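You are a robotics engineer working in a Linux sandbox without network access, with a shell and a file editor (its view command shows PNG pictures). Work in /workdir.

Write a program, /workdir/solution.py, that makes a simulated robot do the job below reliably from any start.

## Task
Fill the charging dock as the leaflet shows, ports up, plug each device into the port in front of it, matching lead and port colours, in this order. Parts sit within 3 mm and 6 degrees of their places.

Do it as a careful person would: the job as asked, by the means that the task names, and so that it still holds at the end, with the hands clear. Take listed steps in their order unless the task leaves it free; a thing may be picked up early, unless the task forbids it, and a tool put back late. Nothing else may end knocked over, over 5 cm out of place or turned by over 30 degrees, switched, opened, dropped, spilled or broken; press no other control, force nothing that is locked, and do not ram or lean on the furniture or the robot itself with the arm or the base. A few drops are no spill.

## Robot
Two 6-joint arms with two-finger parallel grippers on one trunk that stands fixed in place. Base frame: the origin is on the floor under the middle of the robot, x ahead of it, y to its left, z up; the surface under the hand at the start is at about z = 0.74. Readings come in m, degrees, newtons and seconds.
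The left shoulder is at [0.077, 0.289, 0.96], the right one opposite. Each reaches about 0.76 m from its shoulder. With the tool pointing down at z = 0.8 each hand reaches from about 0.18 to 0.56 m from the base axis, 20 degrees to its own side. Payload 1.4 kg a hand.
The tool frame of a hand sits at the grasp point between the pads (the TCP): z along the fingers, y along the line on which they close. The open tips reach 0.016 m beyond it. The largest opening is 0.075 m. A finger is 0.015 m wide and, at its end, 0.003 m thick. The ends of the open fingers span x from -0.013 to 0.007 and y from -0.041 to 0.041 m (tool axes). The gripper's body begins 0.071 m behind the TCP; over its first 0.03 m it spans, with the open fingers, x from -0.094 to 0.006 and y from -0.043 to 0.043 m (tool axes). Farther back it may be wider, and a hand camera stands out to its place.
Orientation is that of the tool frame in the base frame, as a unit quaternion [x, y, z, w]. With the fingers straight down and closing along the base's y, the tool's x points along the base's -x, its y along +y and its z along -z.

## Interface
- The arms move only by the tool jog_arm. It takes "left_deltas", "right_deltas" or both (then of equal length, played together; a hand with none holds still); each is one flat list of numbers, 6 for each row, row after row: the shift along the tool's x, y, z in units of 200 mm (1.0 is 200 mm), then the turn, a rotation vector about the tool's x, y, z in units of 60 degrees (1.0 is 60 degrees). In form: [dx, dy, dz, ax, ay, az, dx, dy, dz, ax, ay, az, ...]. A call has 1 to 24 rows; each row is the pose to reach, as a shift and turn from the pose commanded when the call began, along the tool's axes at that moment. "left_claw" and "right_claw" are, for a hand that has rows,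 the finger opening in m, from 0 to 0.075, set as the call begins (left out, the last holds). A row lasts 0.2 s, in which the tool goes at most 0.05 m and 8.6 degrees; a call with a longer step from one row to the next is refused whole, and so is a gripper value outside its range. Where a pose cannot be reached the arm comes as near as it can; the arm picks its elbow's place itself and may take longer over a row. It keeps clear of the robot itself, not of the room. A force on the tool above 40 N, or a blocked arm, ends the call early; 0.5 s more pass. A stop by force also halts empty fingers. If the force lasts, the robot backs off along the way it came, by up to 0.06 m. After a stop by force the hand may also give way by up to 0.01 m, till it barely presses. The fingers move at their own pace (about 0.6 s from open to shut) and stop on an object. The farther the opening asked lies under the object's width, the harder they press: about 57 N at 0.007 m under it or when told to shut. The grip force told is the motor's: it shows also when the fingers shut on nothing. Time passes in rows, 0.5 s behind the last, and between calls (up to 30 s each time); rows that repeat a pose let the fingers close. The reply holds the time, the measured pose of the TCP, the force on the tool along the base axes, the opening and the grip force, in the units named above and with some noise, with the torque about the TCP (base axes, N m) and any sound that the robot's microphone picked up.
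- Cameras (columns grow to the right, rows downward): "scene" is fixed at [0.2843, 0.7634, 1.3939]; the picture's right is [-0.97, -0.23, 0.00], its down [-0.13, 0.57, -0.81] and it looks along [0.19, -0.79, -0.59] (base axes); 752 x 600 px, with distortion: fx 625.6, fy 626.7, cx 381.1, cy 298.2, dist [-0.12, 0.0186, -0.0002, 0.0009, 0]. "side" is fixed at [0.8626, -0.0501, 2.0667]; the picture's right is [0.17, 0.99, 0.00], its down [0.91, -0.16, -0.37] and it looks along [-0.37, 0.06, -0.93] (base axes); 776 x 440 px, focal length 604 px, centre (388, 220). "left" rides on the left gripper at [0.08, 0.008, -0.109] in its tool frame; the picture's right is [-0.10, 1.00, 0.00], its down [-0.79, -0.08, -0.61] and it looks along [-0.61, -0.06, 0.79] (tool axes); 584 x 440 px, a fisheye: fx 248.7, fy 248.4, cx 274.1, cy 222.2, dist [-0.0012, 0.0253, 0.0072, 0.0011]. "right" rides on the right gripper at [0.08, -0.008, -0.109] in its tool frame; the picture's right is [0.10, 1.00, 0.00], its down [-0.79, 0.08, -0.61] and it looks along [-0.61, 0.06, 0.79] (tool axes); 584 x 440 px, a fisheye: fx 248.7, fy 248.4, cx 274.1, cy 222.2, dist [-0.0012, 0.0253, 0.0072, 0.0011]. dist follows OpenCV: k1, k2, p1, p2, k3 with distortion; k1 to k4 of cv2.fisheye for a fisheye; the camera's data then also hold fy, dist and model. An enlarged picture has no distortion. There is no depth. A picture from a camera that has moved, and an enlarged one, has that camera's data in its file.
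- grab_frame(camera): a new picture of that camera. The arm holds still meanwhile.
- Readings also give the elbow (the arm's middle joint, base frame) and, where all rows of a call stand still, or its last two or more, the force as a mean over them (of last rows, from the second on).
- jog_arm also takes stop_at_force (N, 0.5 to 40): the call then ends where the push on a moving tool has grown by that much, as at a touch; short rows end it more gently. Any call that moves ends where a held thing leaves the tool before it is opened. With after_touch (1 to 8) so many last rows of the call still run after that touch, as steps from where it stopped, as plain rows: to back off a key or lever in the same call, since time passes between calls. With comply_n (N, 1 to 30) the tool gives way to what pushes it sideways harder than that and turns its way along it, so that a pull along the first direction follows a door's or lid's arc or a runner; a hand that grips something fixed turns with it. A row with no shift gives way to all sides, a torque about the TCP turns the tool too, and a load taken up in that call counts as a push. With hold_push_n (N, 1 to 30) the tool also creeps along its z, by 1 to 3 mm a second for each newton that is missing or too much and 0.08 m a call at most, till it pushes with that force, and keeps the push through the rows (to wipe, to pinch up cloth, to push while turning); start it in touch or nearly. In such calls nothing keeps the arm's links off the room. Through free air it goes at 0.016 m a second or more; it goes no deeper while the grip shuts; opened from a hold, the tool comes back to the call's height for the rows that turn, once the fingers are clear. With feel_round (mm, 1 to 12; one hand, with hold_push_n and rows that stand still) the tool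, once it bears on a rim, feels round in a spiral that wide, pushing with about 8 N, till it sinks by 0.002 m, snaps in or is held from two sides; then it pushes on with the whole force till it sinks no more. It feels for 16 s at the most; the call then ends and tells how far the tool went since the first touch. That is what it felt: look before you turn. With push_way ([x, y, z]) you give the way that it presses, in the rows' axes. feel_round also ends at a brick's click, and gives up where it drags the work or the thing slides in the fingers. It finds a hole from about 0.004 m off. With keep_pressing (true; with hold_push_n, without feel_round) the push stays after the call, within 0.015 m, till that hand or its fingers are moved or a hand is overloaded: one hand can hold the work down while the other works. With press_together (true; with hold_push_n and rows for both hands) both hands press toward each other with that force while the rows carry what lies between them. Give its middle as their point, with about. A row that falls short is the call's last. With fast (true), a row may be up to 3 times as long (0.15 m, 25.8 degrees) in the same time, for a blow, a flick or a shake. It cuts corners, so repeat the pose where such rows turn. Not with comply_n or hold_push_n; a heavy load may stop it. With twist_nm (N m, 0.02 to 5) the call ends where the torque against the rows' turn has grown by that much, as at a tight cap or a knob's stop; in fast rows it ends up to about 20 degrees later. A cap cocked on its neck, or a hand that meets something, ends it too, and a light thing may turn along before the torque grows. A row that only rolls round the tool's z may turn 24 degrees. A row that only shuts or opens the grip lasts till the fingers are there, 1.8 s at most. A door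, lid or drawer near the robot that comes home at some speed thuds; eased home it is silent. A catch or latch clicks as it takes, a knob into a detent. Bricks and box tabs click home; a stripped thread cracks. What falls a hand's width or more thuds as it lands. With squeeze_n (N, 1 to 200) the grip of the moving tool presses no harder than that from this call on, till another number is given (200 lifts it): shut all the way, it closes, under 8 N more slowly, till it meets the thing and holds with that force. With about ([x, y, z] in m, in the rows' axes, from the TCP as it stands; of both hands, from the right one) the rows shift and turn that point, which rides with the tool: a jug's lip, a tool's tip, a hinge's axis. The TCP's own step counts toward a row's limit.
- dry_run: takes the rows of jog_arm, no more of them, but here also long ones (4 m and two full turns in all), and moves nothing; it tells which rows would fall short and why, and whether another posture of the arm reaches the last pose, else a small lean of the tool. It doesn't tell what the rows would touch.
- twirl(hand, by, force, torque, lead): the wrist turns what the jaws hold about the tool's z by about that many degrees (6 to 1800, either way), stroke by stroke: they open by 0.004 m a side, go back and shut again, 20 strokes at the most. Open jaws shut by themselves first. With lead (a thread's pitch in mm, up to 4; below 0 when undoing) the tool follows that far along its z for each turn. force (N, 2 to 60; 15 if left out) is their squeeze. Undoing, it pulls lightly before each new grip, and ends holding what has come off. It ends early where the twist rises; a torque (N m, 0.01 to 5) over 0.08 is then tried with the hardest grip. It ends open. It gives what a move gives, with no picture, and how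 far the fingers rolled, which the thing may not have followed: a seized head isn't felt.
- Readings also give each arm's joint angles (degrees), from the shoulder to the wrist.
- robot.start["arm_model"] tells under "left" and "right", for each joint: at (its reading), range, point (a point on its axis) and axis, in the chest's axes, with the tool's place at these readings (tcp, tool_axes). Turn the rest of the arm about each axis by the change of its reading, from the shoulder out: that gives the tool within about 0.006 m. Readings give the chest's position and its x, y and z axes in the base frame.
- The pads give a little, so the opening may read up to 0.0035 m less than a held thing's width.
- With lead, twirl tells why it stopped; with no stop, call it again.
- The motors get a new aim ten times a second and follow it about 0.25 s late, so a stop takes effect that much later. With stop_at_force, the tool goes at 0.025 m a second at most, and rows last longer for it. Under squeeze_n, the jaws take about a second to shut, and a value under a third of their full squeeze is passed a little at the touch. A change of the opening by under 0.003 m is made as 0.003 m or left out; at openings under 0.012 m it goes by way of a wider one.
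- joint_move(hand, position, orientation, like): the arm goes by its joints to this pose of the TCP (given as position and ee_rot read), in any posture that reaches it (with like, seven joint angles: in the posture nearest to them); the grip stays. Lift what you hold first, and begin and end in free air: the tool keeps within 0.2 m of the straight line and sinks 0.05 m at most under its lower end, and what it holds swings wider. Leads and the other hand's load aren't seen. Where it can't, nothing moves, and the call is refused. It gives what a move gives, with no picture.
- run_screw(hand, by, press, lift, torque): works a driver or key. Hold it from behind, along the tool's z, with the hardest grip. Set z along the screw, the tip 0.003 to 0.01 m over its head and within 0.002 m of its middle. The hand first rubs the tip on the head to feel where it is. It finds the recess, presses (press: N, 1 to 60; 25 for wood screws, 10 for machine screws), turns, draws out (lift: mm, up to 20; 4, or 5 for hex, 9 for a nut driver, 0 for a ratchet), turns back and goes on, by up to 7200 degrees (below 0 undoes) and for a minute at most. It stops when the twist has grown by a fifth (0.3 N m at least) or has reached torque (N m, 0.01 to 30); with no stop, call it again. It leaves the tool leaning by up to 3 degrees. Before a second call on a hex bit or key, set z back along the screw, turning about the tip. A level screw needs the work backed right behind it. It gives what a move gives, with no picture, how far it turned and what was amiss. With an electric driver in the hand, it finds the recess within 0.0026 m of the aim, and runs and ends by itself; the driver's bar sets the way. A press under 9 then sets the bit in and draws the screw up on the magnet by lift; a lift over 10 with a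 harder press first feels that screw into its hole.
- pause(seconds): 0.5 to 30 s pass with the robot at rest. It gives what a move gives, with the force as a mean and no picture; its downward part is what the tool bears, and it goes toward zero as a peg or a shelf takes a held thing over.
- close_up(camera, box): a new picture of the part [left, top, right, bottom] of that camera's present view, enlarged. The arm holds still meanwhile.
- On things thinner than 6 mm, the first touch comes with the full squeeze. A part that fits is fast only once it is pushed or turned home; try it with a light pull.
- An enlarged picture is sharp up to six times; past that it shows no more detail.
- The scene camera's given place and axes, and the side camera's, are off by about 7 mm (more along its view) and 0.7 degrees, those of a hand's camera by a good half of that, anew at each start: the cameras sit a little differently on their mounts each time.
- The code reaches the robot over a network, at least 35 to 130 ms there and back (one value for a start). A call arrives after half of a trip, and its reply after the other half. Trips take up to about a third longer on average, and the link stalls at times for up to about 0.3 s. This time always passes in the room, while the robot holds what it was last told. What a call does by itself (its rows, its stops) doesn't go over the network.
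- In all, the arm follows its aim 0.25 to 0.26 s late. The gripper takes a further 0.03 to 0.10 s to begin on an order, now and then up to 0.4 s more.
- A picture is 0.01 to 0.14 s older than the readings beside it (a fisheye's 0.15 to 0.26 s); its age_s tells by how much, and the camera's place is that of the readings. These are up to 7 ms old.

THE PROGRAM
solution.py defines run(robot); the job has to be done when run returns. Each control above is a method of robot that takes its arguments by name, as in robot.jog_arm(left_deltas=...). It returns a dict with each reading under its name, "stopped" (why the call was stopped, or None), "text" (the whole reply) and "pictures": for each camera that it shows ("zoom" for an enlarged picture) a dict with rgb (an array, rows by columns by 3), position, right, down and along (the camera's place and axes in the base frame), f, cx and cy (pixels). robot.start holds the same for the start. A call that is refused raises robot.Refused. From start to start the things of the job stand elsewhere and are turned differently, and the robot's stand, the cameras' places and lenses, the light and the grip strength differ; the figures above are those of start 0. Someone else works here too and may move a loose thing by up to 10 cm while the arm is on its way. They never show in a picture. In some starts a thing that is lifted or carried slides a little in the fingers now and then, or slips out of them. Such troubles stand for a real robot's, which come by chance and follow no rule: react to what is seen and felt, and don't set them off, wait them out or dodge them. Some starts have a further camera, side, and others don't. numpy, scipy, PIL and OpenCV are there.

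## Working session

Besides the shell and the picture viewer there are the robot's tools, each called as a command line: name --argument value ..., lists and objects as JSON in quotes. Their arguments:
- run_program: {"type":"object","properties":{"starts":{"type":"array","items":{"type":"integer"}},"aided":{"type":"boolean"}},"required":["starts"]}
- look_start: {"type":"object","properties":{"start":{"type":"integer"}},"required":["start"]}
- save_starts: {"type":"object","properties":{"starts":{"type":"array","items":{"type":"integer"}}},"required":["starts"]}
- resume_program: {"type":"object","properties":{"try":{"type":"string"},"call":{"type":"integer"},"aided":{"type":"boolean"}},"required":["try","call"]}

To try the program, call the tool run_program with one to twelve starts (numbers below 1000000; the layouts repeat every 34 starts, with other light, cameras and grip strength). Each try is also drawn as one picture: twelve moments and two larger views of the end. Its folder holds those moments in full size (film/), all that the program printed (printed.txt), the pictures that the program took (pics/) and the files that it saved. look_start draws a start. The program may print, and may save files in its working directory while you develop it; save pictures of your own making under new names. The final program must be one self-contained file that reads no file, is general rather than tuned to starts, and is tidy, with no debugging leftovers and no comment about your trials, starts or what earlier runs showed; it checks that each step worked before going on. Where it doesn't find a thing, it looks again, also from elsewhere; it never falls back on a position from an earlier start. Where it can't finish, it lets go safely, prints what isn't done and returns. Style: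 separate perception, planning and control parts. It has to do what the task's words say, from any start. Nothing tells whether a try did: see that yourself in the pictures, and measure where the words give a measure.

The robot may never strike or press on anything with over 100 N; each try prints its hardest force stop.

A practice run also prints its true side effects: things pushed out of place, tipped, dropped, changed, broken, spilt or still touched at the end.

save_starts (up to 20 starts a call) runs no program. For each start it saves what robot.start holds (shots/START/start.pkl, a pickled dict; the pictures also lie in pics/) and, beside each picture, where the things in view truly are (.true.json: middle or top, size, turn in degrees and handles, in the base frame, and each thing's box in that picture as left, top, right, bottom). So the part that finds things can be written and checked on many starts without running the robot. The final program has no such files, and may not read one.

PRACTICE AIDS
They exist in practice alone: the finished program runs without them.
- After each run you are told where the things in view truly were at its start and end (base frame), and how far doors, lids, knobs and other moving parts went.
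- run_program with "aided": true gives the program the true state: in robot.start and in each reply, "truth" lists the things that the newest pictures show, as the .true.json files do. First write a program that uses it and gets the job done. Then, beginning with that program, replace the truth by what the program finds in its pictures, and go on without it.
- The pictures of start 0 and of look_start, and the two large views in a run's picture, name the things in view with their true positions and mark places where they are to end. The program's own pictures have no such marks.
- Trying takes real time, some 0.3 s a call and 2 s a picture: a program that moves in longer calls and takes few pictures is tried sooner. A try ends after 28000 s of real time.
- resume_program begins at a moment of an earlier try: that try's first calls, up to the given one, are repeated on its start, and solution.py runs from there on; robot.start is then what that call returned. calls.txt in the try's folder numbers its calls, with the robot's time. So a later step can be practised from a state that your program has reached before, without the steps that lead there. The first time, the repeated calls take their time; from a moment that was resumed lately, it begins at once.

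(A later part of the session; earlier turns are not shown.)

```bash
cd /workdir && cat src/30_dock.py src/32_fingers.py src/36_fit.py src/38_leads.py src/40_scene.py
```

```text
# ======================================================================
# Perception: the dock
# ======================================================================

def dock_edges():
    parts = [Edges.rectangle((0, 0, 0), DOCK_SIZE, corner=2 * MM, step=5 * MM)]
    for y in SLOT_Y:
        parts.append(Edges.rectangle((ROW_X, y, 0), SLOT_SIZE, "hole", "dock", MM, 4 * MM))
    for y, size, colour in zip(BAY_Y, POCKET_SIZES, COLOURS):
        parts.append(Edges.rectangle((ROW_X, y, 0), size, "hole", "dock", MM, 4 * MM))
        parts.append(Edges.rectangle((PORT_X, y, 0), RING_SIZE, colour, "dock", 5.5 * MM))
        parts.append(Edges.rectangle((PORT_X, y, 0), (20 * MM, 26 * MM), "dock", colour, 1.5 * MM))
    return Edges.join(parts)


def rack_edges():
    top = RACK.size[2] * Z
    parts = [Edges.rectangle(top, RACK.size, corner=2 * MM, step=5 * MM)]
    for slot, size in zip(RACK_SLOTS, [(61, 11.5)] + [(58, 7)] * 5):
        parts.append(Edges.rectangle(top + slot[1, 3] * Y, np.array(size) * MM, "hole", "wood", MM, 3 * MM))
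    return Edges.join(parts)


DOCK_EDGES, RACK_EDGES = dock_edges(), rack_edges()


def search_dock(view, rise=0.0):
    """Slides the pattern of the port rings over a level view; gives a score and a pose."""
    step, top = 2 * MM, TABLE_Z + DOCK_SIZE[2] + rise
    grid = level_grid((0.15, 0.85), (-0.55, 0.4), top, step)
    pixels = view.project(grid)
    ratios = view.sample(pixels) / view.table
    shown = view.shows(pixels)
    layers = {name: likeness(ratios, name) * shown for name in ("red", "blue", "yellow")}
    layers["white"] = np.clip(ratios.min(-1) - 0.4, 0, 0.6) * shown
    layers["dock"] = likeness(ratios, "dock") * shown
    ring = np.array([(x, y) for x in (-12.5, 12.5) for y in (-12, -4, 4, 12)]
                    + [(x, y) for x in (-6, 6) for y in (-15.5, 15.5)]) * MM
    around = np.array([(-21, 0), (21, 0), (0, -27), (0, 27), (-6, -7), (6, 7)]) * MM
    size = np.array(grid.shape[:2]) - 160

    def mean_at(name, spots, yaw):
        cells = np.rint(spots @ turn(Z, yaw)[:2, :2].T / step).astype(int) + 80
        return sum(layers[name][i:i + size[0], j:j + size[1]] for i, j in cells) / len(cells)

    best = (0.0, None)
    for yaw in np.arange(-45, 46, 3.0):
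        score = sum(np.sqrt(mean_at(name, ring + (PORT_X, y), yaw) * mean_at("dock", around + (PORT_X, y), yaw))
                    * (0.4 if name == "white" else 1.0) for name, y in zip(COLOURS, BAY_Y))
        i, j = np.unravel_index(score.argmax(), score.shape)
        if score[i, j] > best[0]:
            best = (float(score[i, j]), flat_pose(*grid[i + 80, j + 80], yaw))
    return best



def finger_edges(opening):
    """The outline of the fingers as their own camera sees it, in the tool frame."""
    strokes = [([(4.7, 0.1, 15.3), (-5.1, 0, 14.95), (-17.7, 0, 0.9), (-34.7, 1.15, -18)], -Y),
               ([(5.8, 2.9, 15), (6, 7.65, -12.4), (6.2, 14.9, -30)], Y),
               ([(5.4, 0.25, 14.93), (6.2, 2.4, 15.15)], Z)]
    parts = []
    for (corners, across), mirror in itertools.product(strokes, ((1, 1, 1), (1, -1, 1))):
        corners = (np.array(corners) * MM + opening / 2 * Y) * mirror
        for start, end in zip(corners, corners[1:]):
            trim = 0.1 * (end - start)
            parts.append(Edges.line(start + trim, end - trim, across * mirror, "finger", "table",
                                    np.linalg.norm(end - start) / 14))
    return Edges.join(parts)


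# ======================================================================
# Perception: measuring a part whose pose is roughly known
# ======================================================================

FINE_REACHES = (4 * MM, 3 * MM, 2 * MM, 1.2 * MM, 0.8 * MM)
WIDE_REACHES = (11 * MM, 7 * MM, *FINE_REACHES)


def fit_part(views, shape, guess, pivot, prior, others, reaches=FINE_REACHES):
    """Fits a part's edges. `prior` tells how far it may shift and turn along the axes of the `pivot` frame."""
    inside = inverse(pivot) @ guess
    fit = fit_pose(views, lambda view, frame: shape_edges(shape, view, frame @ inside, others).placed(inside),
                   pivot, prior, reaches)
    carry = adjoint(inside)
    return Fit(fit.frame @ inside, carry.T @ fit.information @ carry, fit.support, fit.count)


def best_fit(views, shape, guess, pivot, prior, slack, others, enough):
    """Fits a part near its guessed pose. Unless that has `enough` support, climbs on in steps as long as `slack`."""
    best, inside = fit_part(views, shape, guess, pivot, prior, others, FINE_REACHES[1:]), inverse(pivot) @ guess
    to_beat = best.support + 0.1
    for attempt, step in enumerate(np.random.default_rng(0).normal(size=(20, 6)) * slack):
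        if best.support > (0.86 if attempt else enough):
            break
        start = nudged(best.frame @ inverse(inside), step * (attempt > 0))
        fit = fit_part(views, shape, start @ inside, start, slack, others, WIDE_REACHES[min(attempt, 1):])
        if fit.support > to_beat and fit.count > 0.9 * best.count:
            best, to_beat = fit, fit.support + 0.03
    return best


def port_up(view, shape, frame, others):
    """A device's pose, turned end for end if the view shows that its port is at the other end."""
    ends = frame, frame @ pose(shape.size[2] * Z, turn(X, 180))
    for end, other_end in (ends, ends[::-1]):
        rim = socket_edges(shape)
        points = apply(end, rim.points)
        if unit(view.eye - points[0]) @ end[:3, 2] > 0.4 and view.sees(points, others).all():
            found = match_edges(view, rim, end, 2.5 * MM, faintest=9.0)
            return end if len(found.points) > 0.4 * found.sought else other_end
    return frame


def colour_share(views, shape, frame, others):
    """How much of what the views show of a part's place has the part's colour."""
    block = shape.body
    points = apply(frame, block.centre + lattice(*[(-0.3, -0.1, 0.1, 0.3)] * 3) * block.size)
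    ratios = np.vstack([view.sample(view.project(points[view.sees(points, others)])) / view.table for view in views])
    return float(np.mean(likeness(ratios, block.tint) > 0.08 + likeness(ratios, "table"))) if len(ratios) else 0.0


def anchor(view, edges, others, shift_mm):
    """Moves a view so that edges of known place show where they belong. Tells whether that worked."""
    edges = edges[view.sees(edges.points, others)]
    if len(edges.points) < 25:
        return False
    middle = pose(edges.points.mean(0))
    model = edges.placed(inverse(middle))
    fit = fit_pose([view], lambda *_: model, middle, spreads(shift_mm, 0.15 * shift_mm), (2.2 * shift_mm * MM, *FINE_REACHES))
    print("   anchor", round(fit.support, 2), fit.count, gap(middle, fit.frame) * U)
    if fit.support > 0.5:
        view.frame = middle @ inverse(fit.frame) @ view.frame
    return fit.support > 0.5


def anchor_at_socket(view, mouth, others, shift_mm):
    """Moves a view across its line of sight so that a socket's dark hole shows where it belongs. Tells whether that worked."""
    edges = Edges.rectangle((0, 0, 0), SOCKET_HOLE, corner=0.3 * MM, step=0.5 * MM)
    sides = edges.across @ (1, 2, 0)
    edges = edges.placed(mouth)
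    seen = view.sees(edges.points, others)
    scale = view.focal[0] / (inverse(view.frame) @ mouth)[2, 3]
    steps = np.arange(-2.5, 2.51, 1 / 30) * shift_mm * MM
    shifts = lattice(steps, steps, [0])
    light = np.log(view.image.mean(-1) + 10)
    rim, hole = (view.sample(view.project(edges.points + out * MM * edges.across) + scale * shifts[:, None, :2], light) for out in (0.35, -0.55))
    contrast = np.tanh((rim - hole) / 0.2)
    means = [contrast[:, seen & (sides == side)].mean(1) for side in set(sides[seen]) if np.sum(seen & (sides == side)) > 2]
    if len(means) < 2:
        return False
    merit = (np.mean(means, 0) + np.min(means, 0)) / 2 - 0.02 * (np.linalg.norm(shifts, axis=1) / (shift_mm * MM)) ** 2
    best = (merit > merit.max() - 0.04) & (np.linalg.norm(shifts - shifts[merit.argmax()], axis=1) < 0.6 * MM)
    print("   socket", round(merit.max(), 2), len(means), shifts[best].mean(0)[:2] * 1000)
    if merit.max() > 0.25:
        view.frame = view.frame @ pose(-shifts[best].mean(0))
    return merit.max() > 0.25


# ======================================================================
# Perception: leads
# ======================================================================

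def plug_pivot(shape, frame):
    """A level frame in the middle of a lying plug, with x along its length."""
    return flat_pose(*apply(frame, shape.body.centre), heading(frame[:3, 2]))


def plug_poses(shape, views, evidence, spot, others):
    """Likely poses of a plug near a spot, each with a merit that grows with its colour's and its edges' agreement."""
    low, high = np.maximum(spot - 0.045, (-1, -1, TABLE_Z + 3 * MM)), spot + (0.045, 0.045, 0.025)
    for score, frame, rests in search(shape, evidence, low, high, ROLLING, tumbling=True):
        prior = spreads([2, 2, 1.5], [6, 2 if rests else 5, 5])
        fits = [fit_part([view], shape, frame, plug_pivot(shape, frame), prior, others, FINE_REACHES[1:4]) for view in views]
        yield score + 0.1 * rests + sum(fit.support * fit.count for fit in fits) / max(sum(fit.count for fit in fits), 40), frame


def squared(shape, frame):
    """The pose that closing fingers give a lying plug: rolled flat or on edge, and down on the table if that is near."""
    stance = LYING[int(abs(frame[2, 0]) < 0.84 * abs(frame[2, 1]))]
    pitch = np.degrees(np.arcsin(frame[2, 2]))
    stance = turn(-Y, pitch * (abs(pitch) > 8)) @ stance
    middle = apply(frame, shape.body.centre)
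    level = middle[2] - np.abs(stance[2]) @ shape.body.size / 2
    return resting(shape, stance, middle, heading(frame[:3, 2]), TABLE_Z if level < TABLE_Z + 8 * MM else level)


def cord_filters(yaw):
    """Weights, on a grid of millimetres, that average along a cord and over the strip on either side of it."""
    cells = lattice(range(-13, 14), range(-13, 14), [0]) @ turn(Z, yaw)
    along, across = (cells[:, k].reshape(27, 27) for k in (0, 1))
    bands = [np.clip(half + 0.5 - np.abs(across - middle), 0, 1) * (np.abs(along) < 7.5) for middle, half in ((0, 1), (-7, 2.5), (7, 2.5))]
    return [(band / band.sum()).astype(np.float32) for band in bands]


def cord_points(views, colour, low, high, solids):
    """Points where all views that see them show a cord on the table with room beside it, and its direction there."""
    grid, yaws = level_grid((low[0], high[0]), (low[1], high[1]), TABLE_Z + CORD_RADIUS, MM), np.arange(0, 180, 15.0)
    sharp, weakest, voters = 0.0, 1.0, 0
    for view in views:
        ratios = view.sample(view.project(grid)) / view.table
        own, table = likeness(ratios, colour), likeness(ratios, "table")
        anything = np.max([likeness(ratios, name) for name in (*COLOURS, "black")], 0)
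        own, anything = ((layer / (layer + table + 0.12)).astype(np.float32) for layer in (own, anything))
        ridges = []
        for middle, *sides in map(cord_filters, yaws):
            ridges.append(cv2.filter2D(own, -1, middle) - np.maximum(*(cv2.filter2D(anything, -1, side) for side in sides)))
        seen = ndimage.minimum_filter(np.kron(view.sees(grid[::4, ::4], solids), np.ones((4, 4), bool))[:len(grid), :grid.shape[1]], 13)
        sharp = sharp + np.maximum(ridges, 0) * seen
        weakest = np.minimum(weakest, np.where(seen, ndimage.maximum_filter(np.array(ridges), (3, 5, 5), mode="wrap"), 1))
        voters = voters + seen
    merit = sharp / np.maximum(voters, 1) * (weakest > 0.17) * (voters >= min(2, len(views)))
    best = merit.max(0)
    peaks = (best == ndimage.maximum_filter(best, 5)) & (best > 0.17)
    return grid[peaks], yaws[merit.argmax(0)[peaks]]


# ======================================================================
# Perception: what is known of the table
# ======================================================================

UNEXPLORED = Solid.box(pose((0.5, 0, 0.81)), (0.64, 1.2, 0.15))
TABLE_AREA = np.array([(0.17, -0.66), (0.8, 0.62)])


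@dataclass(eq=False)
class Place:
    """Where a part can be left: on the table, or `depth` deep in its `host`. A deep place without one is in the dock."""
    seat: np.ndarray
    depth: float = 0.0
    host: "Part" = None
    fee: float = 0.0

    @property
    def frame(self):
        return self.seat if self.host is None else self.host.frame @ self.seat


@dataclass(eq=False)
class Part:
    """A loose thing. It has no frame while it is lost or held, and no place unless it was left in one."""
    shape: Shape
    frame: np.ndarray = None
    place: Place = None

    @property
    def middle(self):
        return apply(self.frame, self.shape.body.centre)

    @property
    def depth(self):
        return self.place.depth if self.place else 0.0

    @property
    def solid(self):
        return self.shape.solid(self.frame)

    @property
    def standing(self):
        return self.frame is not None and self.frame[2, 2] > 0.9

    @property
    def is_loose_plug(self):
        return self.shape.is_plug and not self.depth

    @property
    def grip_frame(self):
        """The pose to plan a grip on."""
        return squared(self.shape, self.frame) if self.is_loose_plug else self.frame

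    def sits_in(self, places):
        """Whether the part is in one of some places, the right way up and all the way down."""
        if self.place not in places or not self.standing:
            return False
        return abs((inverse(self.place.frame) @ self.frame)[2, 3]) < (1.0 if self.shape.is_plug else 3.0) * MM


@dataclass(eq=False)
class Lead:
    """A lead's plugs, and the dock's port and the device's socket that they belong in."""
    wide: Part
    narrow: Part
    port: Place
    socket: Place
    handled: bool = False
    tugs: int = 0
    attempts: int = 0

    @property
    def colour(self):
        return self.wide.shape.body.tint

    @property
    def ends(self):
        return (self.wide, self.port), (self.narrow, self.socket)

    @property
    def open_ends(self):
        return [(plug, goal) for plug, goal in self.ends if not plug.sits_in([goal])]

    @property
    def loose_plugs(self):
        return [plug for plug in (self.wide, self.narrow) if plug.is_loose_plug]

    @property
    def waiting_spot(self):
        """Where on the table a plug's tip is handiest: toward the right shoulder, with the cord stretched out from the port."""
        port = self.port.frame[:3, 3]
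        back = np.clip(port[0] - 0.25, 0.2, 0.26)
        return np.array([port[0] - back, port[1] - np.sqrt(0.28 ** 2 - back ** 2), TABLE_Z])

    @property
    def outward(self):
        return unit((self.waiting_spot - self.port.frame[:3, 3]) * (1, 1, 0))

    def tether(self, plug=None):
        """Where the cord leaves a seated plug, other than the given one; None if there is none."""
        tails = [apply(other.frame, other.shape.size[2] * Z) for other, _ in self.ends if other.depth and other is not plug]
        return tails[0] if tails else None

    @property
    def tips(self):
        return np.array([plug.frame[:3, 3] for plug in self.loose_plugs if plug.frame is not None])

    def distance_to_tips(self, points):
        return np.linalg.norm(points[:, None] - self.tips, axis=-1).min(1)

    def stir(self):
        """Forgets where the loose plugs were: the cord drags them along."""
        for plug in self.loose_plugs:
            plug.frame = plug.place = None


class Scene:
    """The dock and the parts, in a base frame that is pinned to the dock."""

    def __init__(self):
        self.dock, self.slots, self.pockets, self.leads = None, [], [], []
        self.rack = Part(RACK)
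        self.rack_slots = [Place(slot, RACK.size[2] - slot[2, 3], self.rack) for slot in RACK_SLOTS]
        self.dividers = [Part(DIVIDER, None, place) for place in self.rack_slots[1:]]
        self.devices = [Part(DEVICES[0], None, self.rack_slots[0])] + [Part(shape) for shape in DEVICES[1:]]
        self.plugs = []
        self.cells = level_grid(*TABLE_AREA.T, TABLE_Z, 4 * MM)
        self.bare = np.zeros(self.cells.shape[:2], bool)
        self.surveyed = False

    @property
    def parts(self):
        return [self.rack, *self.dividers, *self.devices, *self.plugs]

    def set_dock(self, frame):
        self.dock = frame
        self.slots, self.pockets, ports = (
            [Place(frame @ pose((x, y, -depth)), depth) for y in ys]
            for x, ys, depth in ((ROW_X, SLOT_Y, SLOT_DEPTH), (ROW_X, BAY_Y, POCKET_DEPTH), (PORT_X, BAY_Y, WIDE_PLUGS[0].tip)))
        for wide, narrow, port, device in zip(WIDE_PLUGS, NARROW_PLUGS, ports, self.devices):
            socket = Place(pose((device.shape.size[2] - narrow.tip) * Z), narrow.tip, device)
            self.leads.append(Lead(Part(wide), Part(narrow), port, socket))
            self.plugs += self.leads[-1].loose_plugs

    def set_rack(self, frame):
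        """Puts the rack somewhere, with all that stands in it."""
        self.rack.frame = frame
        for part in self.within(self.rack_slots):
            part.frame = part.place.frame

    def loose_ends(self):
        """What is not done yet."""
        ends = [(part, self.slots) for part in self.dividers]
        ends += [(part, self.pockets[k:k + 1]) for k, part in enumerate(self.devices)]
        ends += [(plug, [goal]) for lead in self.leads for plug, goal in lead.ends]
        return [part for part, goals in ends if not part.sits_in(goals)]

    def lead_of(self, plug):
        return next(lead for lead in self.leads if plug in (lead.wide, lead.narrow))

    def within(self, places):
        return [part for part in self.parts if part.place in places]

    def empty(self, places):
        return [place for place in places if not any(part.place is place for part in self.parts)]

    def solids(self, *without):
        """Everything of known place, but for some parts."""
        solids = [part.solid for part in self.parts if part.frame is not None and part not in without]
        if self.dock is not None:
            solids += [solid.placed(self.dock) for solid in DOCK_SOLIDS]
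        return solids + ROBOT_STAND

    def obstacles(self, *without):
        """What an arm has to keep clear of: till the next survey after a surprise, that is the whole table."""
        return self.solids(*without) + [UNEXPLORED] * (not self.surveyed)

    def landmarks(self, place, view):
        """The edges of what a deep place is in."""
        host = place.host
        if host is None:
            return DOCK_EDGES.placed(self.dock)
        edges = shape_edges(host.shape, view, host.frame)
        return (Edges.join([edges, RACK_EDGES]) if host is self.rack else edges).placed(host.frame)

    def note_bare(self, view):
        """Keeps track of where nothing lies on the table."""
        ratios = cv2.GaussianBlur(view.image, (0, 0), 0.8) / view.table
        other = np.max([likeness(ratios, name) for name in (*COLOURS, "black")], 0)
        bare = view.sample(view.project(self.cells), (other < 0.1 + 1.5 * likeness(ratios, "table")).astype(np.float32))
        seen = view.sees(self.cells, self.solids())
        self.bare[seen] = bare[seen] > 0.5

    def free_spots(self, part, room):
        """Points of the table with nothing else within some distance."""
        free = self.bare.copy()
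        if part.frame is not None:
            free |= part.solid.distance(self.cells + 3 * MM * Z) < 8 * MM
        for solid in self.solids(part):
            free &= solid.distance(self.cells + 3 * MM * Z) > 6 * MM
        spots = ndimage.distance_transform_edt(np.pad(free, 1), 4 * MM)[1:-1, 1:-1] > room
        return self.cells[::7, ::7][spots[::7, ::7]]
```

```bash
cd /workdir && cat src/50_kin.py src/52_calib.py src/54_plan.py
```

```text
# ======================================================================
# Planning: the arm's kinematics
# ======================================================================

JOINTS = [0, 1, 3, 4, 5, 6]
JOINT_STIFFNESS = np.array([300.0, 330.0, 330.0, 22.0, 22.0, 20.0])
DOWN = np.diag([-1.0, 1.0, -1.0])


def hand_rotation(yaw=0.0, tilt=0.0):
    """Fingers down and camera toward the robot, then tilted fingers-forward, then yawed."""
    return turn(Z, yaw) @ turn(-Y, tilt) @ DOWN


class Chain:
    """Forward and inverse kinematics of one arm. Angles are in degrees."""

    def __init__(self, model, chest):
        self.home = np.array(model["at"])[JOINTS]
        self.limits = np.array(model["range"])[JOINTS]
        self.points = apply(chest, np.array(model["point"])[JOINTS])
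        self.axes = unit(np.array(model["axis"])[JOINTS] @ chest[:3, :3].T)
        self.tool = chest @ pose(model["tcp"], Rotation.from_matrix(np.array(model["tool_axes"]).T).as_matrix())
        self.twists = pose(np.cross(self.points, self.axes), cross_matrix(self.axes)) - np.diag([0, 0, 0, 1])
        self.side = np.sign(self.points[0, 1])
        base, shoulder, elbow, wrist, knuckle, flange = self.points
        crossing = flange + self.axes[5] * np.dot(knuckle - flange, self.axes[5])
        self.crossing = np.r_[apply(inverse(self.tool), crossing), 1]
        self.root = np.r_[base[:2], shoulder[2]]
        self.lengths = np.linalg.norm([shoulder - self.root, elbow - shoulder, wrist - elbow, crossing - wrist], axis=1)
        self.zero = np.zeros(6)
        self.zero = self.home - self.solve(self.tool)[0]

    def links(self, angles):
        """Points and axes of the joints, and the pose of the tool."""
        changes = np.radians(angles - self.home)[..., None, None]
        steps = np.eye(4) + np.sin(changes) * self.twists + (1 - np.cos(changes)) * (self.twists @ self.twists)
        frames = np.stack(list(itertools.accumulate(np.moveaxis(steps, -3, 0), np.matmul)), -3)
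        points = dot(frames[..., :3, :3], self.points[:, None]) + frames[..., :3, 3]
        return points, dot(frames[..., :3, :3], self.axes[:, None]), frames[..., 5, :, :] @ self.tool

    def forward(self, angles):
        return self.links(angles)[2]

    def solve(self, tool):
        """Joint angles for a tool pose, and how many metres are left before the arm is stretched."""
        offset, upper, lower, drop = self.lengths
        crossing = (tool @ self.crossing)[..., :3] - self.root
        bearing = np.arctan2(crossing[..., 1], crossing[..., 0])
        out = unit(crossing * (1, 1, 0))
        tool_x, tool_y, tool_z = (tool[..., :3, k] for k in range(3))
        pitch = np.arctan2(dot(tool_z, out), tool_z[..., 2]) % (2 * np.pi)
        swing = np.arcsin(np.clip(dot(tool_z, np.cross(Z, out)), -1, 1))
        hinge = np.cos(pitch)[..., None] * out - np.sin(pitch)[..., None] * Z
        roll = np.arctan2(dot(hinge, tool_y), dot(hinge, tool_x))
        far = dot(crossing, out) - offset - drop * np.sin(pitch)
        high = crossing[..., 2] - drop * np.cos(pitch)
        span = np.hypot(far, high)
        bend = np.arccos(np.clip((span ** 2 - upper ** 2 - lower ** 2) / (2 * upper * lower), -1, 1))
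        lean = np.arctan2(far, high) - np.arctan2(lower * np.sin(bend), upper + lower * np.cos(bend))
        angles = [-self.side * bearing, lean, bend, pitch - lean - bend, self.side * swing, self.side * roll]
        return np.degrees(np.stack(angles, -1)) + self.zero, upper + lower - span

    def give(self, tool, point, force):
        """How a point of the hand shifts and turns, in base axes, under a force there."""
        points, axes, _ = self.links(self.solve(tool)[0])
        rates = np.c_[np.cross(axes, point - points), axes]
        return (rates[:, :3] @ force / JOINT_STIFFNESS) @ rates

    def slack(self, tool):
        """Room to the nearest limit: degrees of a joint, or millimetres of stretch."""
        angles, spare = self.solve(tool)
        return np.minimum(np.minimum(angles - self.limits[:, 0], self.limits[:, 1] - angles).min(-1), spare / MM)


def chains_of(start):
    chest = pose(start["chest position"], Rotation.from_matrix(np.array(start["chest axes"]).T).as_matrix())
    return {hand: Chain(start["arm_model"][hand], chest) for hand in ("left", "right")}


class Calibration:
    """Learns, from sightings of the dock, where a hand truly is for a given reading.

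    It estimates the seat of the camera, the seat of the arm, and each joint's zero and sag.
    """

    PRIOR = np.r_[spreads(4, 0.45), spreads(8, [1.0, 1.2, 0.5]), np.radians([0.8, 0.8, 1.2, 2, 2, 2.5]),
                  np.radians([1e-3, 0.1, 0.2, 0.4, 0.8, 0.5])]
    WOBBLE = spreads(0.45, 0.1)
    LINK_MIDDLES = np.array([[0, 0.5, 0.5, 0, 0, 0], [0, 0, 0.5, 0.5, 0, 0], [0, 0, 0, 0, 1, 0]])
    HAND_MIDDLES = np.array([(-0.044, 0, -0.16), (-0.04, 0, -0.1)])
    BORNE = np.triu(np.ones((6, 5)), -1) * [1.0, 0.9, 0.45, 0.4, 0.6]

    def __init__(self, chain, nominal_mount):
        self.chain, self.nominal_mount = chain, nominal_mount
        self.values = np.zeros(len(self.PRIOR))
        self.covariance = np.diag(self.PRIOR ** 2)
        self.sightings, self.seats = [], []

    @property
    def mount(self):
        """The camera's pose in the tool frame."""
        return nudged(self.nominal_mount, self.values[:6])

    def posture(self, reading):
        """The joint angles behind a reading, and the torques that the arm's weight puts on them."""
        angles = self.chain.solve(reading)[0]
        points, axes, tool = self.chain.links(angles)
        places = np.concatenate([self.LINK_MIDDLES @ points, apply(tool, self.HAND_MIDDLES)], -2)
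        levers = np.cross(places[..., None, :, :] - points[..., None, :], -9.81 * Z)
        torques = dot(dot(levers, axes[..., None, :]), self.BORNE)
        return angles, torques, inverse(tool) @ reading

    def bent(self, posture):
        """Points and axes of the joints, and the pose of the tool, as they truly are."""
        angles, torques, remainder = posture
        root = pose(self.chain.root)
        seat = nudged(root, self.values[6:12]) @ inverse(root)
        points, axes, tool = self.chain.links(angles + np.degrees(self.values[12:18] + self.values[18:] * torques))
        return apply(seat, points), axes @ seat[:3, :3].T, seat @ tool @ remainder

    def true_tool(self, reading):
        return self.bent(self.posture(reading))[2]

    def reading_for(self, tool):
        reading = tool
        for _ in range(3):
            reading = reading @ inverse(self.true_tool(reading)) @ tool
        return reading

    def camera_and_slopes(self, posture):
        points, axes, tool = self.bent(posture)
        camera = tool @ self.mount
        joints = np.vstack([np.cross(axes, camera[:3, 3] - points) @ camera[:3, :3], axes @ camera[:3, :3]])
        joints = np.hstack([joints[:6], joints[6:]]).T
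        return camera, np.hstack([np.eye(6), adjoint(inverse(camera) @ pose(self.chain.root)), joints, joints * posture[1]])

    def add_sighting(self, reading, camera, dock, information):
        """Takes in a camera pose that was measured against the dock."""
        carry = adjoint(inverse(camera) @ dock)
        noise = carry @ np.linalg.inv(information + np.diag(spreads(100, 30) ** -2)) @ carry.T
        self.sightings.append((self.posture(reading), camera, np.linalg.inv(noise + np.diag(self.WOBBLE ** 2))))
        self.refit(3 if len(self.sightings) < 8 else 1)

    def add_seat(self, mount, information):
        """Takes in a camera seat that was measured against the fingers."""
        self.seats.append((mount, information))
        self.refit(2)

    def refit(self, rounds):
        for _ in range(rounds):
            normal = np.diag(self.PRIOR ** -2.0)
            pull = -normal @ self.values
            for mount, information in self.seats:
                normal[:6, :6] += information
                pull[:6] += information @ gap(self.mount, mount)
            for posture, measured, information in self.sightings:
                camera, slopes = self.camera_and_slopes(posture)
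                error = gap(camera, measured)
                expected = np.linalg.inv(information) + slopes @ self.covariance @ slopes.T
                trust = 1 / (1 + (error @ np.linalg.solve(expected, error) / 40) ** 2)
                normal += trust * slopes.T @ information @ slopes
                pull += trust * slopes.T @ information @ error
            self.values = self.values + np.linalg.solve(normal, pull)
        self.covariance = np.linalg.inv(normal)



# ======================================================================
# Planning: keeping clear
# ======================================================================

@dataclass
class Load:
    """What a hand carries: points in the tool frame, a length of lead that hangs down, and where a lead is tied."""
    points: np.ndarray
    hanging: float = 0.0
    tether: np.ndarray = None
    leash: float = 0.0


NO_LOAD = Load(np.zeros((0, 3)))


def hand_spheres(openings):
    """Centres and radii of spheres that cover the hand at one or more openings, with least to spare at the fingertips."""
    groups = []
    for z, opening in itertools.product((15.5, 11, 6, 0, -6, -12, -19, -27, -35, -44, -53, -62, -71), np.ravel(openings)):
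        points = np.vstack(finger_section(z, opening, 3 + int((16 - z) / 12)))
        groups.append((points / MM, np.clip((10 - z) / 12, 0, 5)))
    groups += [(lattice((-80, -56, -32, -8), (-36, -12, 12, 36), [-86]), 22), (lattice([-44], [0], (-120, -150, -185)), 40),
               (lattice(range(0, 80, 13), (-5, 5), [-118]), 10), (lattice([87], (-9, 9), [-118]), 19)]
    return (np.vstack([points for points, _ in groups]) * MM,
            np.concatenate([np.full(len(points), radius) for points, radius in groups]) * MM)


class Planner:
    """Tests poses of one arm against the things around it and finds ways between them."""

    MARGIN = 16 * MM
    EFFORT = np.array([1.0, 0.8, 0.6, 0.5, 0.5, 0.35])

    def __init__(self, chain, calibration):
        self.chain, self.calibration = chain, calibration
        self.random = np.random.default_rng(0)

    def slack(self, tools):
        return self.chain.slack(self.calibration.reading_for(tools))

    def clearance(self, tools, solids, opening, load=NO_LOAD):
        """How far the arm and its load stay from the table and the solids, for a stack of poses."""
        hand, radii = hand_spheres(opening)
        joints, axes, _ = self.chain.links(self.chain.solve(tools)[0])
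        forearm = joints[:, 2:3] + np.linspace(0.4, 1, 4)[:, None] * (joints[:, 3:4] - joints[:, 2:3])
        motor = (tools @ self.chain.crossing)[:, None, :3] + 0.06 * self.chain.side * axes[:, 4:5]
        lead = tools[:, None, :3, 3] - np.arange(load.hanging - 0.025, 0, -0.02)[:, None] * Z
        centres = np.concatenate([apply(tools, np.vstack([hand, load.points])), forearm, motor, lead], 1)
        radii = np.r_[radii, np.zeros(len(load.points)), np.full(5, 0.047), np.full(lead.shape[1], 0.025)]
        radii = np.broadcast_to(radii, centres.shape[:2])
        room = centres[..., 2] - TABLE_Z - radii
        for solid in solids:
            low, high = solid.corners.min(0), solid.corners.max(0)
            near = np.maximum(low - centres, centres - high).max(-1) < radii + 2 * self.MARGIN
            room[near] = np.minimum(room[near], solid.distance(centres[near]) - radii[near])
        if load.tether is not None:
            room[:, 0] = np.minimum(room[:, 0], load.leash - np.linalg.norm(tools[:, :3, 3] - load.tether, axis=1))
        return np.minimum(room.min(1), 2 * self.MARGIN)

    def sweep(self, start, goal, step, degrees):
        """Tool poses on the straight way between two sets of joint angles, without the first."""
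        coarse = self.chain.forward(np.linspace(start, goal, 13))
        distance, angle = apart(coarse[:-1], coarse[1:])
        count = int(12 * max(distance.max() / step, angle.max() / degrees)) + 1
        return self.chain.forward(np.linspace(start, goal, count + 1)[1:])

    def route(self, start, goal, solids, opening, load=NO_LOAD):
        """Joint angles of the corners of a free way between two tool poses."""
        ends = np.array([start, goal])
        tight = self.clearance(ends, solids, opening, load)
        end_angles, end_slack = self.chain.solve(ends)[0], self.slack(ends).min()

        def free(a, b):
            tools = self.sweep(a, b, 12 * MM, 4.0)
            reach = [distance + 0.002 * angle for distance, angle in (apart(end, tools) for end in ends)]
            needed = np.minimum(self.MARGIN, np.min(tight[:, None] + 0.15 * np.array(reach), 0)) - 1.5 * MM
            return (self.slack(tools).min() > min(1.0, end_slack - 0.5)
                    and np.all(self.clearance(tools, solids, opening, load) > needed))

        if self.slack(goal) < 0:
            raise Setback("a pose is out of reach")
        if free(*end_angles):
            return end_angles
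        for scatter in (0.6, 1.0, 1.5, 1.5):
            nodes = np.vstack([end_angles, self.stopovers(ends, scatter, solids, opening, load)])
            cost = np.linalg.norm((nodes[:, None] - nodes) * self.EFFORT, axis=-1) + 8.0
            cost[0, 1] = cost[1, 0] = 0
            known = set()
            for _ in range(120):
                lengths, before = dijkstra(cost, indices=1, return_predecessors=True)
                if np.isinf(lengths[0]):
                    break
                path = [0]
                while path[-1] != 1:
                    path.append(before[path[-1]])
                for a, b in zip(path, path[1:]):
                    if (a, b) not in known and not free(nodes[a], nodes[b]):
                        cost[a, b] = cost[b, a] = 0
                        break
                    known.add((a, b))
                else:
                    return nodes[path]
        raise Setback("no free way for the arm")

    def stopovers(self, ends, scatter, solids, opening, load):
        """Free postures above both ends of a way and around its middle."""
        lifts = lattice((0, -0.03, -0.07), [0], (0.025, 0.05, 0.09, 0.14))
        above = np.concatenate([shifted(end, lifts) for end in ends])
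        a, b = self.chain.solve(ends)[0]
        angles = a + self.random.random((260, 1)) * (b - a)
        angles += scatter * (self.random.normal(size=(260, 6)) * (8, 12, 14, 18, 10, 18) + (0, -10, 0, -8, 0, 0))
        tools = np.concatenate([above, self.chain.forward(np.clip(angles, *self.chain.limits.T))])
        tools = tools[self.slack(tools) > 3]
        return self.chain.solve(tools[self.clearance(tools, solids, opening, load) > self.MARGIN][:70])[0]

    def viewpoints(self, target, distances, solids, opening, elevation):
        """Free tool poses from which the camera looks down on a point, ahead of the fingers."""
        count = 2500
        draw = lambda low, high: self.random.uniform(low, high, count)
        bearing = heading(target - self.chain.root)
        rotations = turn(Z, bearing) @ turn(X, draw(-30, 30)) @ hand_rotation(draw(-85, 85) - 0.4 * bearing, draw(-20, 55))
        sights = dot(rotations, (turn(-Y, draw(-2, 22)) @ Z)[:, None])
        eyes = target - sights * draw(*distances)[:, None]
        tools = pose(eyes - rotations @ self.calibration.mount[:3, 3], rotations)
        tools = tools[(self.slack(tools) > 7) & (-sights[:, 2] > np.sin(np.radians(elevation)))][:400]
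        return tools[self.clearance(tools, solids, opening) > self.MARGIN] if len(tools) else tools
```

```bash
cd /workdir && cat src/56_grip.py src/58_places.py res.py sm.py
```

```text
# ======================================================================
# Planning: grips and the way of a part to its goal
# ======================================================================

PAD = np.array([0, 0, 8 * MM])
FINGERTIP = np.array([(-5, 0, 15.5), (6, 0, 15.5)]) * MM
HALF_TURNS = pose(rotation=turn(Z, np.array([0.0, 180.0])))
STAND_OFF = 35 * MM
GRIP_PLAYS, RELEASE_PLAY = (16 * MM, 7 * MM), 7 * MM
PINCH_OPENING = 13 * MM


@dataclass
class Grip:
    """The tool's pose in a part's frame, and the part's width between the pads."""
    tool: np.ndarray
    width: float
    fee: float = 0.0

    def opening(self, play):
        return min(self.width + play, WIDE_OPEN)

    def rolled(self, shape):
        """The same grip on a plug that has rolled a quarter turn between the fingers."""
        return Grip(pose(rotation=turn(Z, 90)) @ self.tool, shape.size[:2].sum() - self.width)

    def closed_at(self, tool):
        """The grip that results when the fingers close at another pose, and square the part up between them."""
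        closing = self.tool[:3, 1]
        pad = apply(tool, PAD)
        rotation = spin(np.cross(tool[:3, 1], closing)) @ tool[:3, :3]
        return replace(self, tool=pose(pad - closing * (pad @ closing) - rotation @ PAD, rotation))


def grips_of(shape, standing):
    """Grips on a part's upper end, and on its middle if it doesn't stand. The steep ones take it when it lies."""
    tilts = (0, 25, 53) if shape.is_plug else (-45, -25, -12, 0, 10, 20, 30, 40, 53)
    tilts += () if standing else (-135, -112, -90, -68, 70, 90, 110, 127)
    grips = []
    for yaw, tilt in itertools.product((0, 90, 180, 270), tilts):
        rotation, forward = hand_rotation(yaw, tilt), turn(Z, yaw) @ X * np.sign(tilt)
        height = shape.size[2] - min(14 * MM, 0.35 * shape.size[2]) if abs(tilt) < 60 else shape.body.centre[2]
        point = height * Z - rotation @ PAD
        if abs(tilt) > 42:
            beyond = np.max((point + FINGERTIP @ rotation.T) @ forward) - np.abs(forward) @ shape.size / 2 + 1.2 * MM
            point = point - max(beyond, 0) * forward
        edgewise = yaw % 180 == 90
        fee = 1.5 * edgewise + 0.5 * (tilt < 0) + (abs(tilt - 15) / 50 if abs(tilt) < 60 else abs(abs(tilt) - 90) / 80)
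        grips.append(Grip(pose(point, rotation), shape.size[1 - edgewise], fee))
    return grips


def way_out(frames, tools):
    """The direction in which open fingers leave a part: backward if it stands, upward if it lies."""
    closing = tools[..., :3, 1]
    return np.where(np.abs(frames[..., 2, 2:3]) > 0.8, -tools[..., :3, 2], unit(Z - closing * closing[..., 2:]))


class Itinerary:
    """The cheapest chain of grips, and of up to `relays` stopovers, by which the arms bring a part to a goal."""

    MOVE_FEE = 4.0

    def __init__(self, part, goals, stopovers, relays, planners, obstacles):
        self.part, self.planners, self.obstacles = part, planners, obstacles
        self.places = goals + stopovers
        self.ways = list(itertools.product(range(len(planners)), grips_of(part.shape, part.standing)))
        self.fees = np.array([place.fee for place in self.places])
        self.to_go = np.where(np.arange(len(self.places)) < len(goals), self.fees, np.inf)
        self.known_efforts = np.full((len(self.ways), len(self.places)), np.nan)
        for _ in range(relays):
            for way, onward in enumerate([self.onward(way) for way in range(len(self.ways))]):
                better = self.fees + onward < self.to_go
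                self.to_go[better] = np.minimum(self.to_go[better], self.fees[better] + self.efforts(way, better) + onward)

    def efforts(self, way, chosen):
        """The efforts of one hand and grip at some of the places."""
        missing = np.flatnonzero(chosen & np.isnan(self.known_efforts[way]))
        if len(missing):
            self.known_efforts[way, missing] = self.efforts_at([self.places[k] for k in missing], *self.ways[way], RELEASE_PLAY).min(1)
        return self.known_efforts[way, chosen]

    def onward(self, way):
        """What is left to pay once the part is held by one hand and grip."""
        useful = np.isfinite(self.to_go)
        return self.MOVE_FEE + np.min(self.efforts(way, useful) + self.to_go[useful], initial=np.inf)

    def efforts_at(self, places, hand, grip, play):
        """How awkward a grip is at each place, either way round; infinite where it can't be done."""
        planner = self.planners[hand]
        frames = np.array([place.frame for place in places])[:, None] @ HALF_TURNS
        rises = np.array([place.depth + 25 * MM for place in places])[:, None, None] * Z
        tools = frames @ grip.tool
        poses = np.array([tools, shifted(tools, rises), shifted(tools, STAND_OFF * way_out(frames, tools))])
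        steep = tools[..., 2, 2] < np.array([[-0.5 if place.depth else 0] for place in places])
        slack, hopeful = np.zeros(tools.shape[:2]), steep & (planner.chain.slack(tools) > -15)
        if hopeful.any():
            slack[hopeful] = planner.slack(poses[:, hopeful]).min(0)
        efforts, reached = np.full(slack.shape, np.inf), slack > 3
        if reached.any():
            room = planner.clearance(poses[:, reached].reshape(-1, 4, 4), self.obstacles, (grip.width, grip.opening(play)))
            room = np.maximum(room.reshape(3, -1).min(0), 0) / MM
            eyes = (tools[reached] @ planner.calibration.mount)[:, :3, 3]
            hidden = ~in_sight(eyes, (frames[..., :3, 3] + rises - 22 * MM * Z)[reached], self.obstacles, 0.0)
            efforts[reached] = np.where(room > 0.3, grip.fee + 8 / slack[reached] + 2 / (1 + room) + hidden, np.inf)
        return efforts

    def best_grip(self):
        """The cost of the whole way from where the part is, and the hand, grip and play to begin it with."""
        here, best = [Place(self.part.grip_frame, self.part.depth)], (np.inf, None, None, None)
        for (way, (hand, grip)), play in itertools.product(enumerate(self.ways), GRIP_PLAYS):
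            costs = self.efforts_at(here, hand, grip, play)[0] + 12 * MM / play
            if costs.min() + self.MOVE_FEE < best[0] and costs.min() + self.onward(way) < best[0]:
                best = costs.min() + self.onward(way), hand, Grip(HALF_TURNS[costs.argmin()] @ grip.tool, grip.width), play
        return best

    def best_place(self, hand, grip):
        """The cost of the rest of the way with the part held in some grip, the next place, and its pose there."""
        touching = [place if place.depth else Place(shifted(place.frame, 4 * MM * Z)) for place in self.places]
        costs = self.efforts_at(touching, hand, grip, RELEASE_PLAY) + np.minimum(self.to_go, 100 + self.fees)[:, None]
        index, half_turn = np.unravel_index(costs.argmin(), costs.shape)
        return costs.min(), self.places[index], self.places[index].frame @ HALF_TURNS[half_turn]


def table_places(part, stances, spots, yaws):
    """Places where a part rests on the table."""
    return [Place(frame, fee=1.0) for stance in stances for spot in spots for frame in resting(part.shape, stance, spot, yaws)]


def spots_near(scene, part, point, count):
    """The free spots, handy for the arms, that are nearest to a point and have room for a part."""
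    spots = scene.free_spots(part, part.shape.size[0 if part.standing else 2] / 2 + 14 * MM)
    spots = spots[(spots[:, 0] > 0.24) & (spots[:, 0] < 0.56) & (np.abs(spots[:, 1]) < 0.46)]
    return spots[np.argsort(np.linalg.norm(spots[:, :2] - point, axis=1))[:2 * count:2]]


def stopovers(scene, part, goals):
    """Places where a part can wait for another grip."""
    shape, places = part.shape, []
    if shape.is_plug:
        lead = scene.lead_of(part)
        spots = lead.waiting_spot - 0.02 * lead.outward + lattice((0, 0.03), (0, -0.04, 0.04), [0])
        return [replace(place, fee=1 + abs(skew) / 30) for skew in (0, -25, 25, -55, 55)
                for place in table_places(part, LYING, spots, np.array([heading(-lead.outward) + skew]))]
    if shape is DIVIDER:
        places = scene.empty(scene.slots + scene.rack_slots[1:])
    elif shape is DEVICES[0]:
        places = scene.empty(scene.rack_slots[:1])
    elif shape.has_port:
        places = table_places(part, STANDING, spots_near(scene, part, (0.34, 0), 45), np.arange(0, 180, 45.0))
    if not part.standing:
        places += table_places(part, LYING, spots_near(scene, part, (0.34, 0), 40)[::4], np.arange(0, 360, 30.0))
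    return [place for place in places if place not in goals]


def aside_places(scene, part, points):
    """Places on the table where a device stands well away from some points."""
    spots = spots_near(scene, part, (0.34, 0.3), 200)
    away = np.linalg.norm(spots[:, None, :2] - np.array(points)[:, :2], axis=-1).min(1)
    return table_places(part, STANDING, spots[away > min(0.24, away.max() - 0.04)][:30], np.arange(0, 180, 45.0))


def ways_to_lay(scene, lead, planner, load, tilt, splay):
    """Free ways to lay a hanging lead down toward its port, so that its plugs trail out to the waiting spot.

    The hand keeps its `tilt` if it can, and the angle `splay` that it had to the plugs when the lead still lay.
    """
    paid_out, solids = np.arange(-0.035, load.hanging + 0.02, 8 * MM)[:, None], scene.solids(*lead.loose_plugs)
    options = np.array(list(itertools.product((0, 0.03, 0.06, 0.09), range(-75, 76, 25), (0, -20, 20, -40), (0, 1), (0.02, 0.05))))
    for inset, skew, lean, mirrored, low in options[np.argsort(np.abs(options) @ (60, 0.04, 0.05, 0.3, 20))]:
        rotation = hand_rotation(heading(lead.outward) + (splay if mirrored else -splay) + skew, tilt + lean)
        course = np.maximum(load.hanging - paid_out, low) * Z + (0.03 - inset - np.maximum(paid_out, 0)) * lead.outward
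        tools = pose(lead.waiting_spot + course - rotation @ FINGERTIP.mean(0), rotation)
        if (planner.slack(tools[::-3]).min() > 3 and planner.slack(tools[0]) > 3
                and planner.clearance(tools[:1], solids, PINCH_OPENING, load)[0] > 5 * MM
                and planner.clearance(tools[::-3], solids, PINCH_OPENING).min() > 8 * MM):
            yield tools


def touching(spots, rotations):
    """Tool poses in which the lowest corner of the shut fingertips touches the table at some spots."""
    corners = np.vstack([FINGERTIP + 3 * MM * Y, FINGERTIP - 3 * MM * Y]) @ rotations.swapaxes(1, 2)
    weights = corners[..., 2:] < corners[..., 2:].min(1, keepdims=True) + 0.1 * MM
    return pose(spots * (1, 1, 0) + TABLE_Z * Z - np.sum(weights * corners, 1) / weights.sum(1), rotations)


def tugs(scene, lead, planner, points, yaws):
    """Ways to take a lead by its cord and lay it down anew, the best first: pinch, lift, load and laying."""
    nearest, tether = lead.distance_to_tips(points), lead.tether()
    index, half_turn, tilt = lattice(range(len(points)), (0, 180), (-15, 0, 15, 30, 40, 45, 49)).astype(int).T
    tools = touching(points[index], hand_rotation(yaws[index] + half_turn, tilt))
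    hanging = LEAD_LENGTH - nearest[index] - 0.015 if tether is None else nearest[index] + 0.01
    outward = (points[index] - planner.chain.root) * (1, 1, 0)
    handy = unit(outward) * np.clip(np.linalg.norm(outward, axis=1, keepdims=True), 0.24, 0.57)
    lifted = shifted(tools, handy - outward + (hanging[:, None] + 0.035) * Z)
    slack = np.minimum(planner.slack(tools), planner.slack(lifted))
    room = planner.clearance(shifted(tools, 6 * MM * Z), scene.solids(), PINCH_OPENING)
    splays = heading(lead.tips.mean(0) - points[index]) - yaws[index] - half_turn
    costs = (hanging + 0.02 * np.abs(np.cos(np.radians(splays))) if tether is None else np.abs(hanging - 0.08)) / 0.02
    costs = np.where((slack > 3) & (room > 4 * MM), costs + np.abs(tilt) / 40 + 8 / np.maximum(slack, 1), np.inf)
    for k in np.argsort(costs)[:min(np.isfinite(costs).sum(), 12)]:
        load = replace(NO_LOAD, hanging=hanging[k], tether=tether, leash=LEAD_LENGTH - 0.05 - hanging[k])
        yield from ((tools[k], lifted[k], load, laying) for laying in ways_to_lay(scene, lead, planner, load, tilt[k], splays[k]))


def rakes(scene, lead, planner, points, yaws):
    """Strokes of the shut fingers that draw a far cord closer, the best first."""
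    index, roll, tilt = lattice(range(len(points)), (0, -45, 45, -80, 80), (30, 40, 48, 55, 60)).astype(int).T
    outward = unit((points[index] - planner.chain.root) * (1, 1, 0))
    bearings = heading(outward)
    tools = touching(points[index] + 0.013 * outward, hand_rotation(bearings, tilt) @ turn(Z, roll))
    usable = (np.abs(wrap(yaws[index] - bearings, 180)) > 45) & (planner.slack(tools) > 3) & (points[index, 0] > 0.55)
    for k in np.argsort(tilt / 20 + np.abs(roll) / 90 - lead.distance_to_tips(points)[index] / 0.025):
        stroke = shifted(tools[k], -np.arange(0, 0.085, 0.005)[:, None] * outward[k])
        if usable[k] and planner.clearance(shifted(stroke, 6 * MM * Z), scene.solids(*scene.plugs), 0.0).min() > 4 * MM:
            yield stroke
"""res.py RUN INDEX [script]: builds solution.py to go on from the last snapshot at or before my log index; prints the call to resume at."""
import sys,glob,pickle,os,re
run,idx=sys.argv[1],int(sys.argv[2]); d=glob.glob(f'/workdir/runs/{run}')[0]
sn=pickle.load(open(d+'/snaps.pkl','rb')); k=max(c for c in sn if c<=idx)
m=re.search(r'^_BASE=(\d+)',open(d+'/solution.py').read(),re.M); base=int(m[1]) if m else 0
script=open(sys.argv[3]).read() if len(sys.argv)>3 else 'def go(job,robot): job.do()\n'
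open('/workdir/exp/_resume.py','w').write(open('/workdir/exp/snap.py').read()+f'\n_BASE={base+k}\n_STATE={sn[k]!r}\n'+script+'''
def run(robot):
    job=load_job(_STATE,robot,globals())
    for a in job.arms:
        if not isinstance(a.load,Load): a.load=Load(a.load)
    if job.scene.bare.shape!=job.scene.cells.shape[:2]: job.scene.bare=np.zeros(job.scene.cells.shape[:2],bool)
    go(job,robot)
''')
os.system('python3 /workdir/build.py /workdir/exp/_resume.py /workdir/exp/log.py'); print(os.path.basename(d),'index',k,'call',base+k, 'snaps',sorted(sn))
import sys,re
# compact story of a try: python3 sm.py RUN [from_call] [to_call] [extra words]
run=sys.argv[1]; a=int(sys.argv[2]) if len(sys.argv)>2 else 0; b=int(sys.argv[3]) if len(sys.argv)>3 else 99999; extra=sys.argv[4:]
out=[]; taps=0
for ln in open(f'runs/{run}/out.txt'):
    m=re.match(r'\[(\d+)\]\s+(\S+)(.*)',ln)
    if not m:
        if 'Error' in ln or 'File' in ln: out.append('\n'+ln.rstrip())
        continue
    c,w,rest=int(m[1]),m[2],re.sub(r'\s+',' ',m[3])
    if not a<=c<=b: continue
    if w in extra or 'all' in extra: out.append(f'\n[{c}] {w}{rest[:130]}')
    elif w=='PICK': out.append(f'\n[{c}] PICK{re.sub(r"(\d)\.\d*(?=[ \]])",r"\1",rest)[:60]}')
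    elif w=='PUT': out.append(' PUT'+(' goal' if 'True' in rest else ' relay'))
    elif w=='tap': out.append(' t')
    elif w=='align': out.append(' a')
    elif w=='down': out.append(' d'+rest.replace('[',' ').split()[2])
    elif w=='measure': x=re.search(r'([\d.]+) \d+ ([\d.]+) \[',rest); out.append(f' m{x[1]}/{x[2]}')
    elif w.isupper(): out.append(f'\n[{c}] {w}{rest[:130]}')
print(''.join(out))
```

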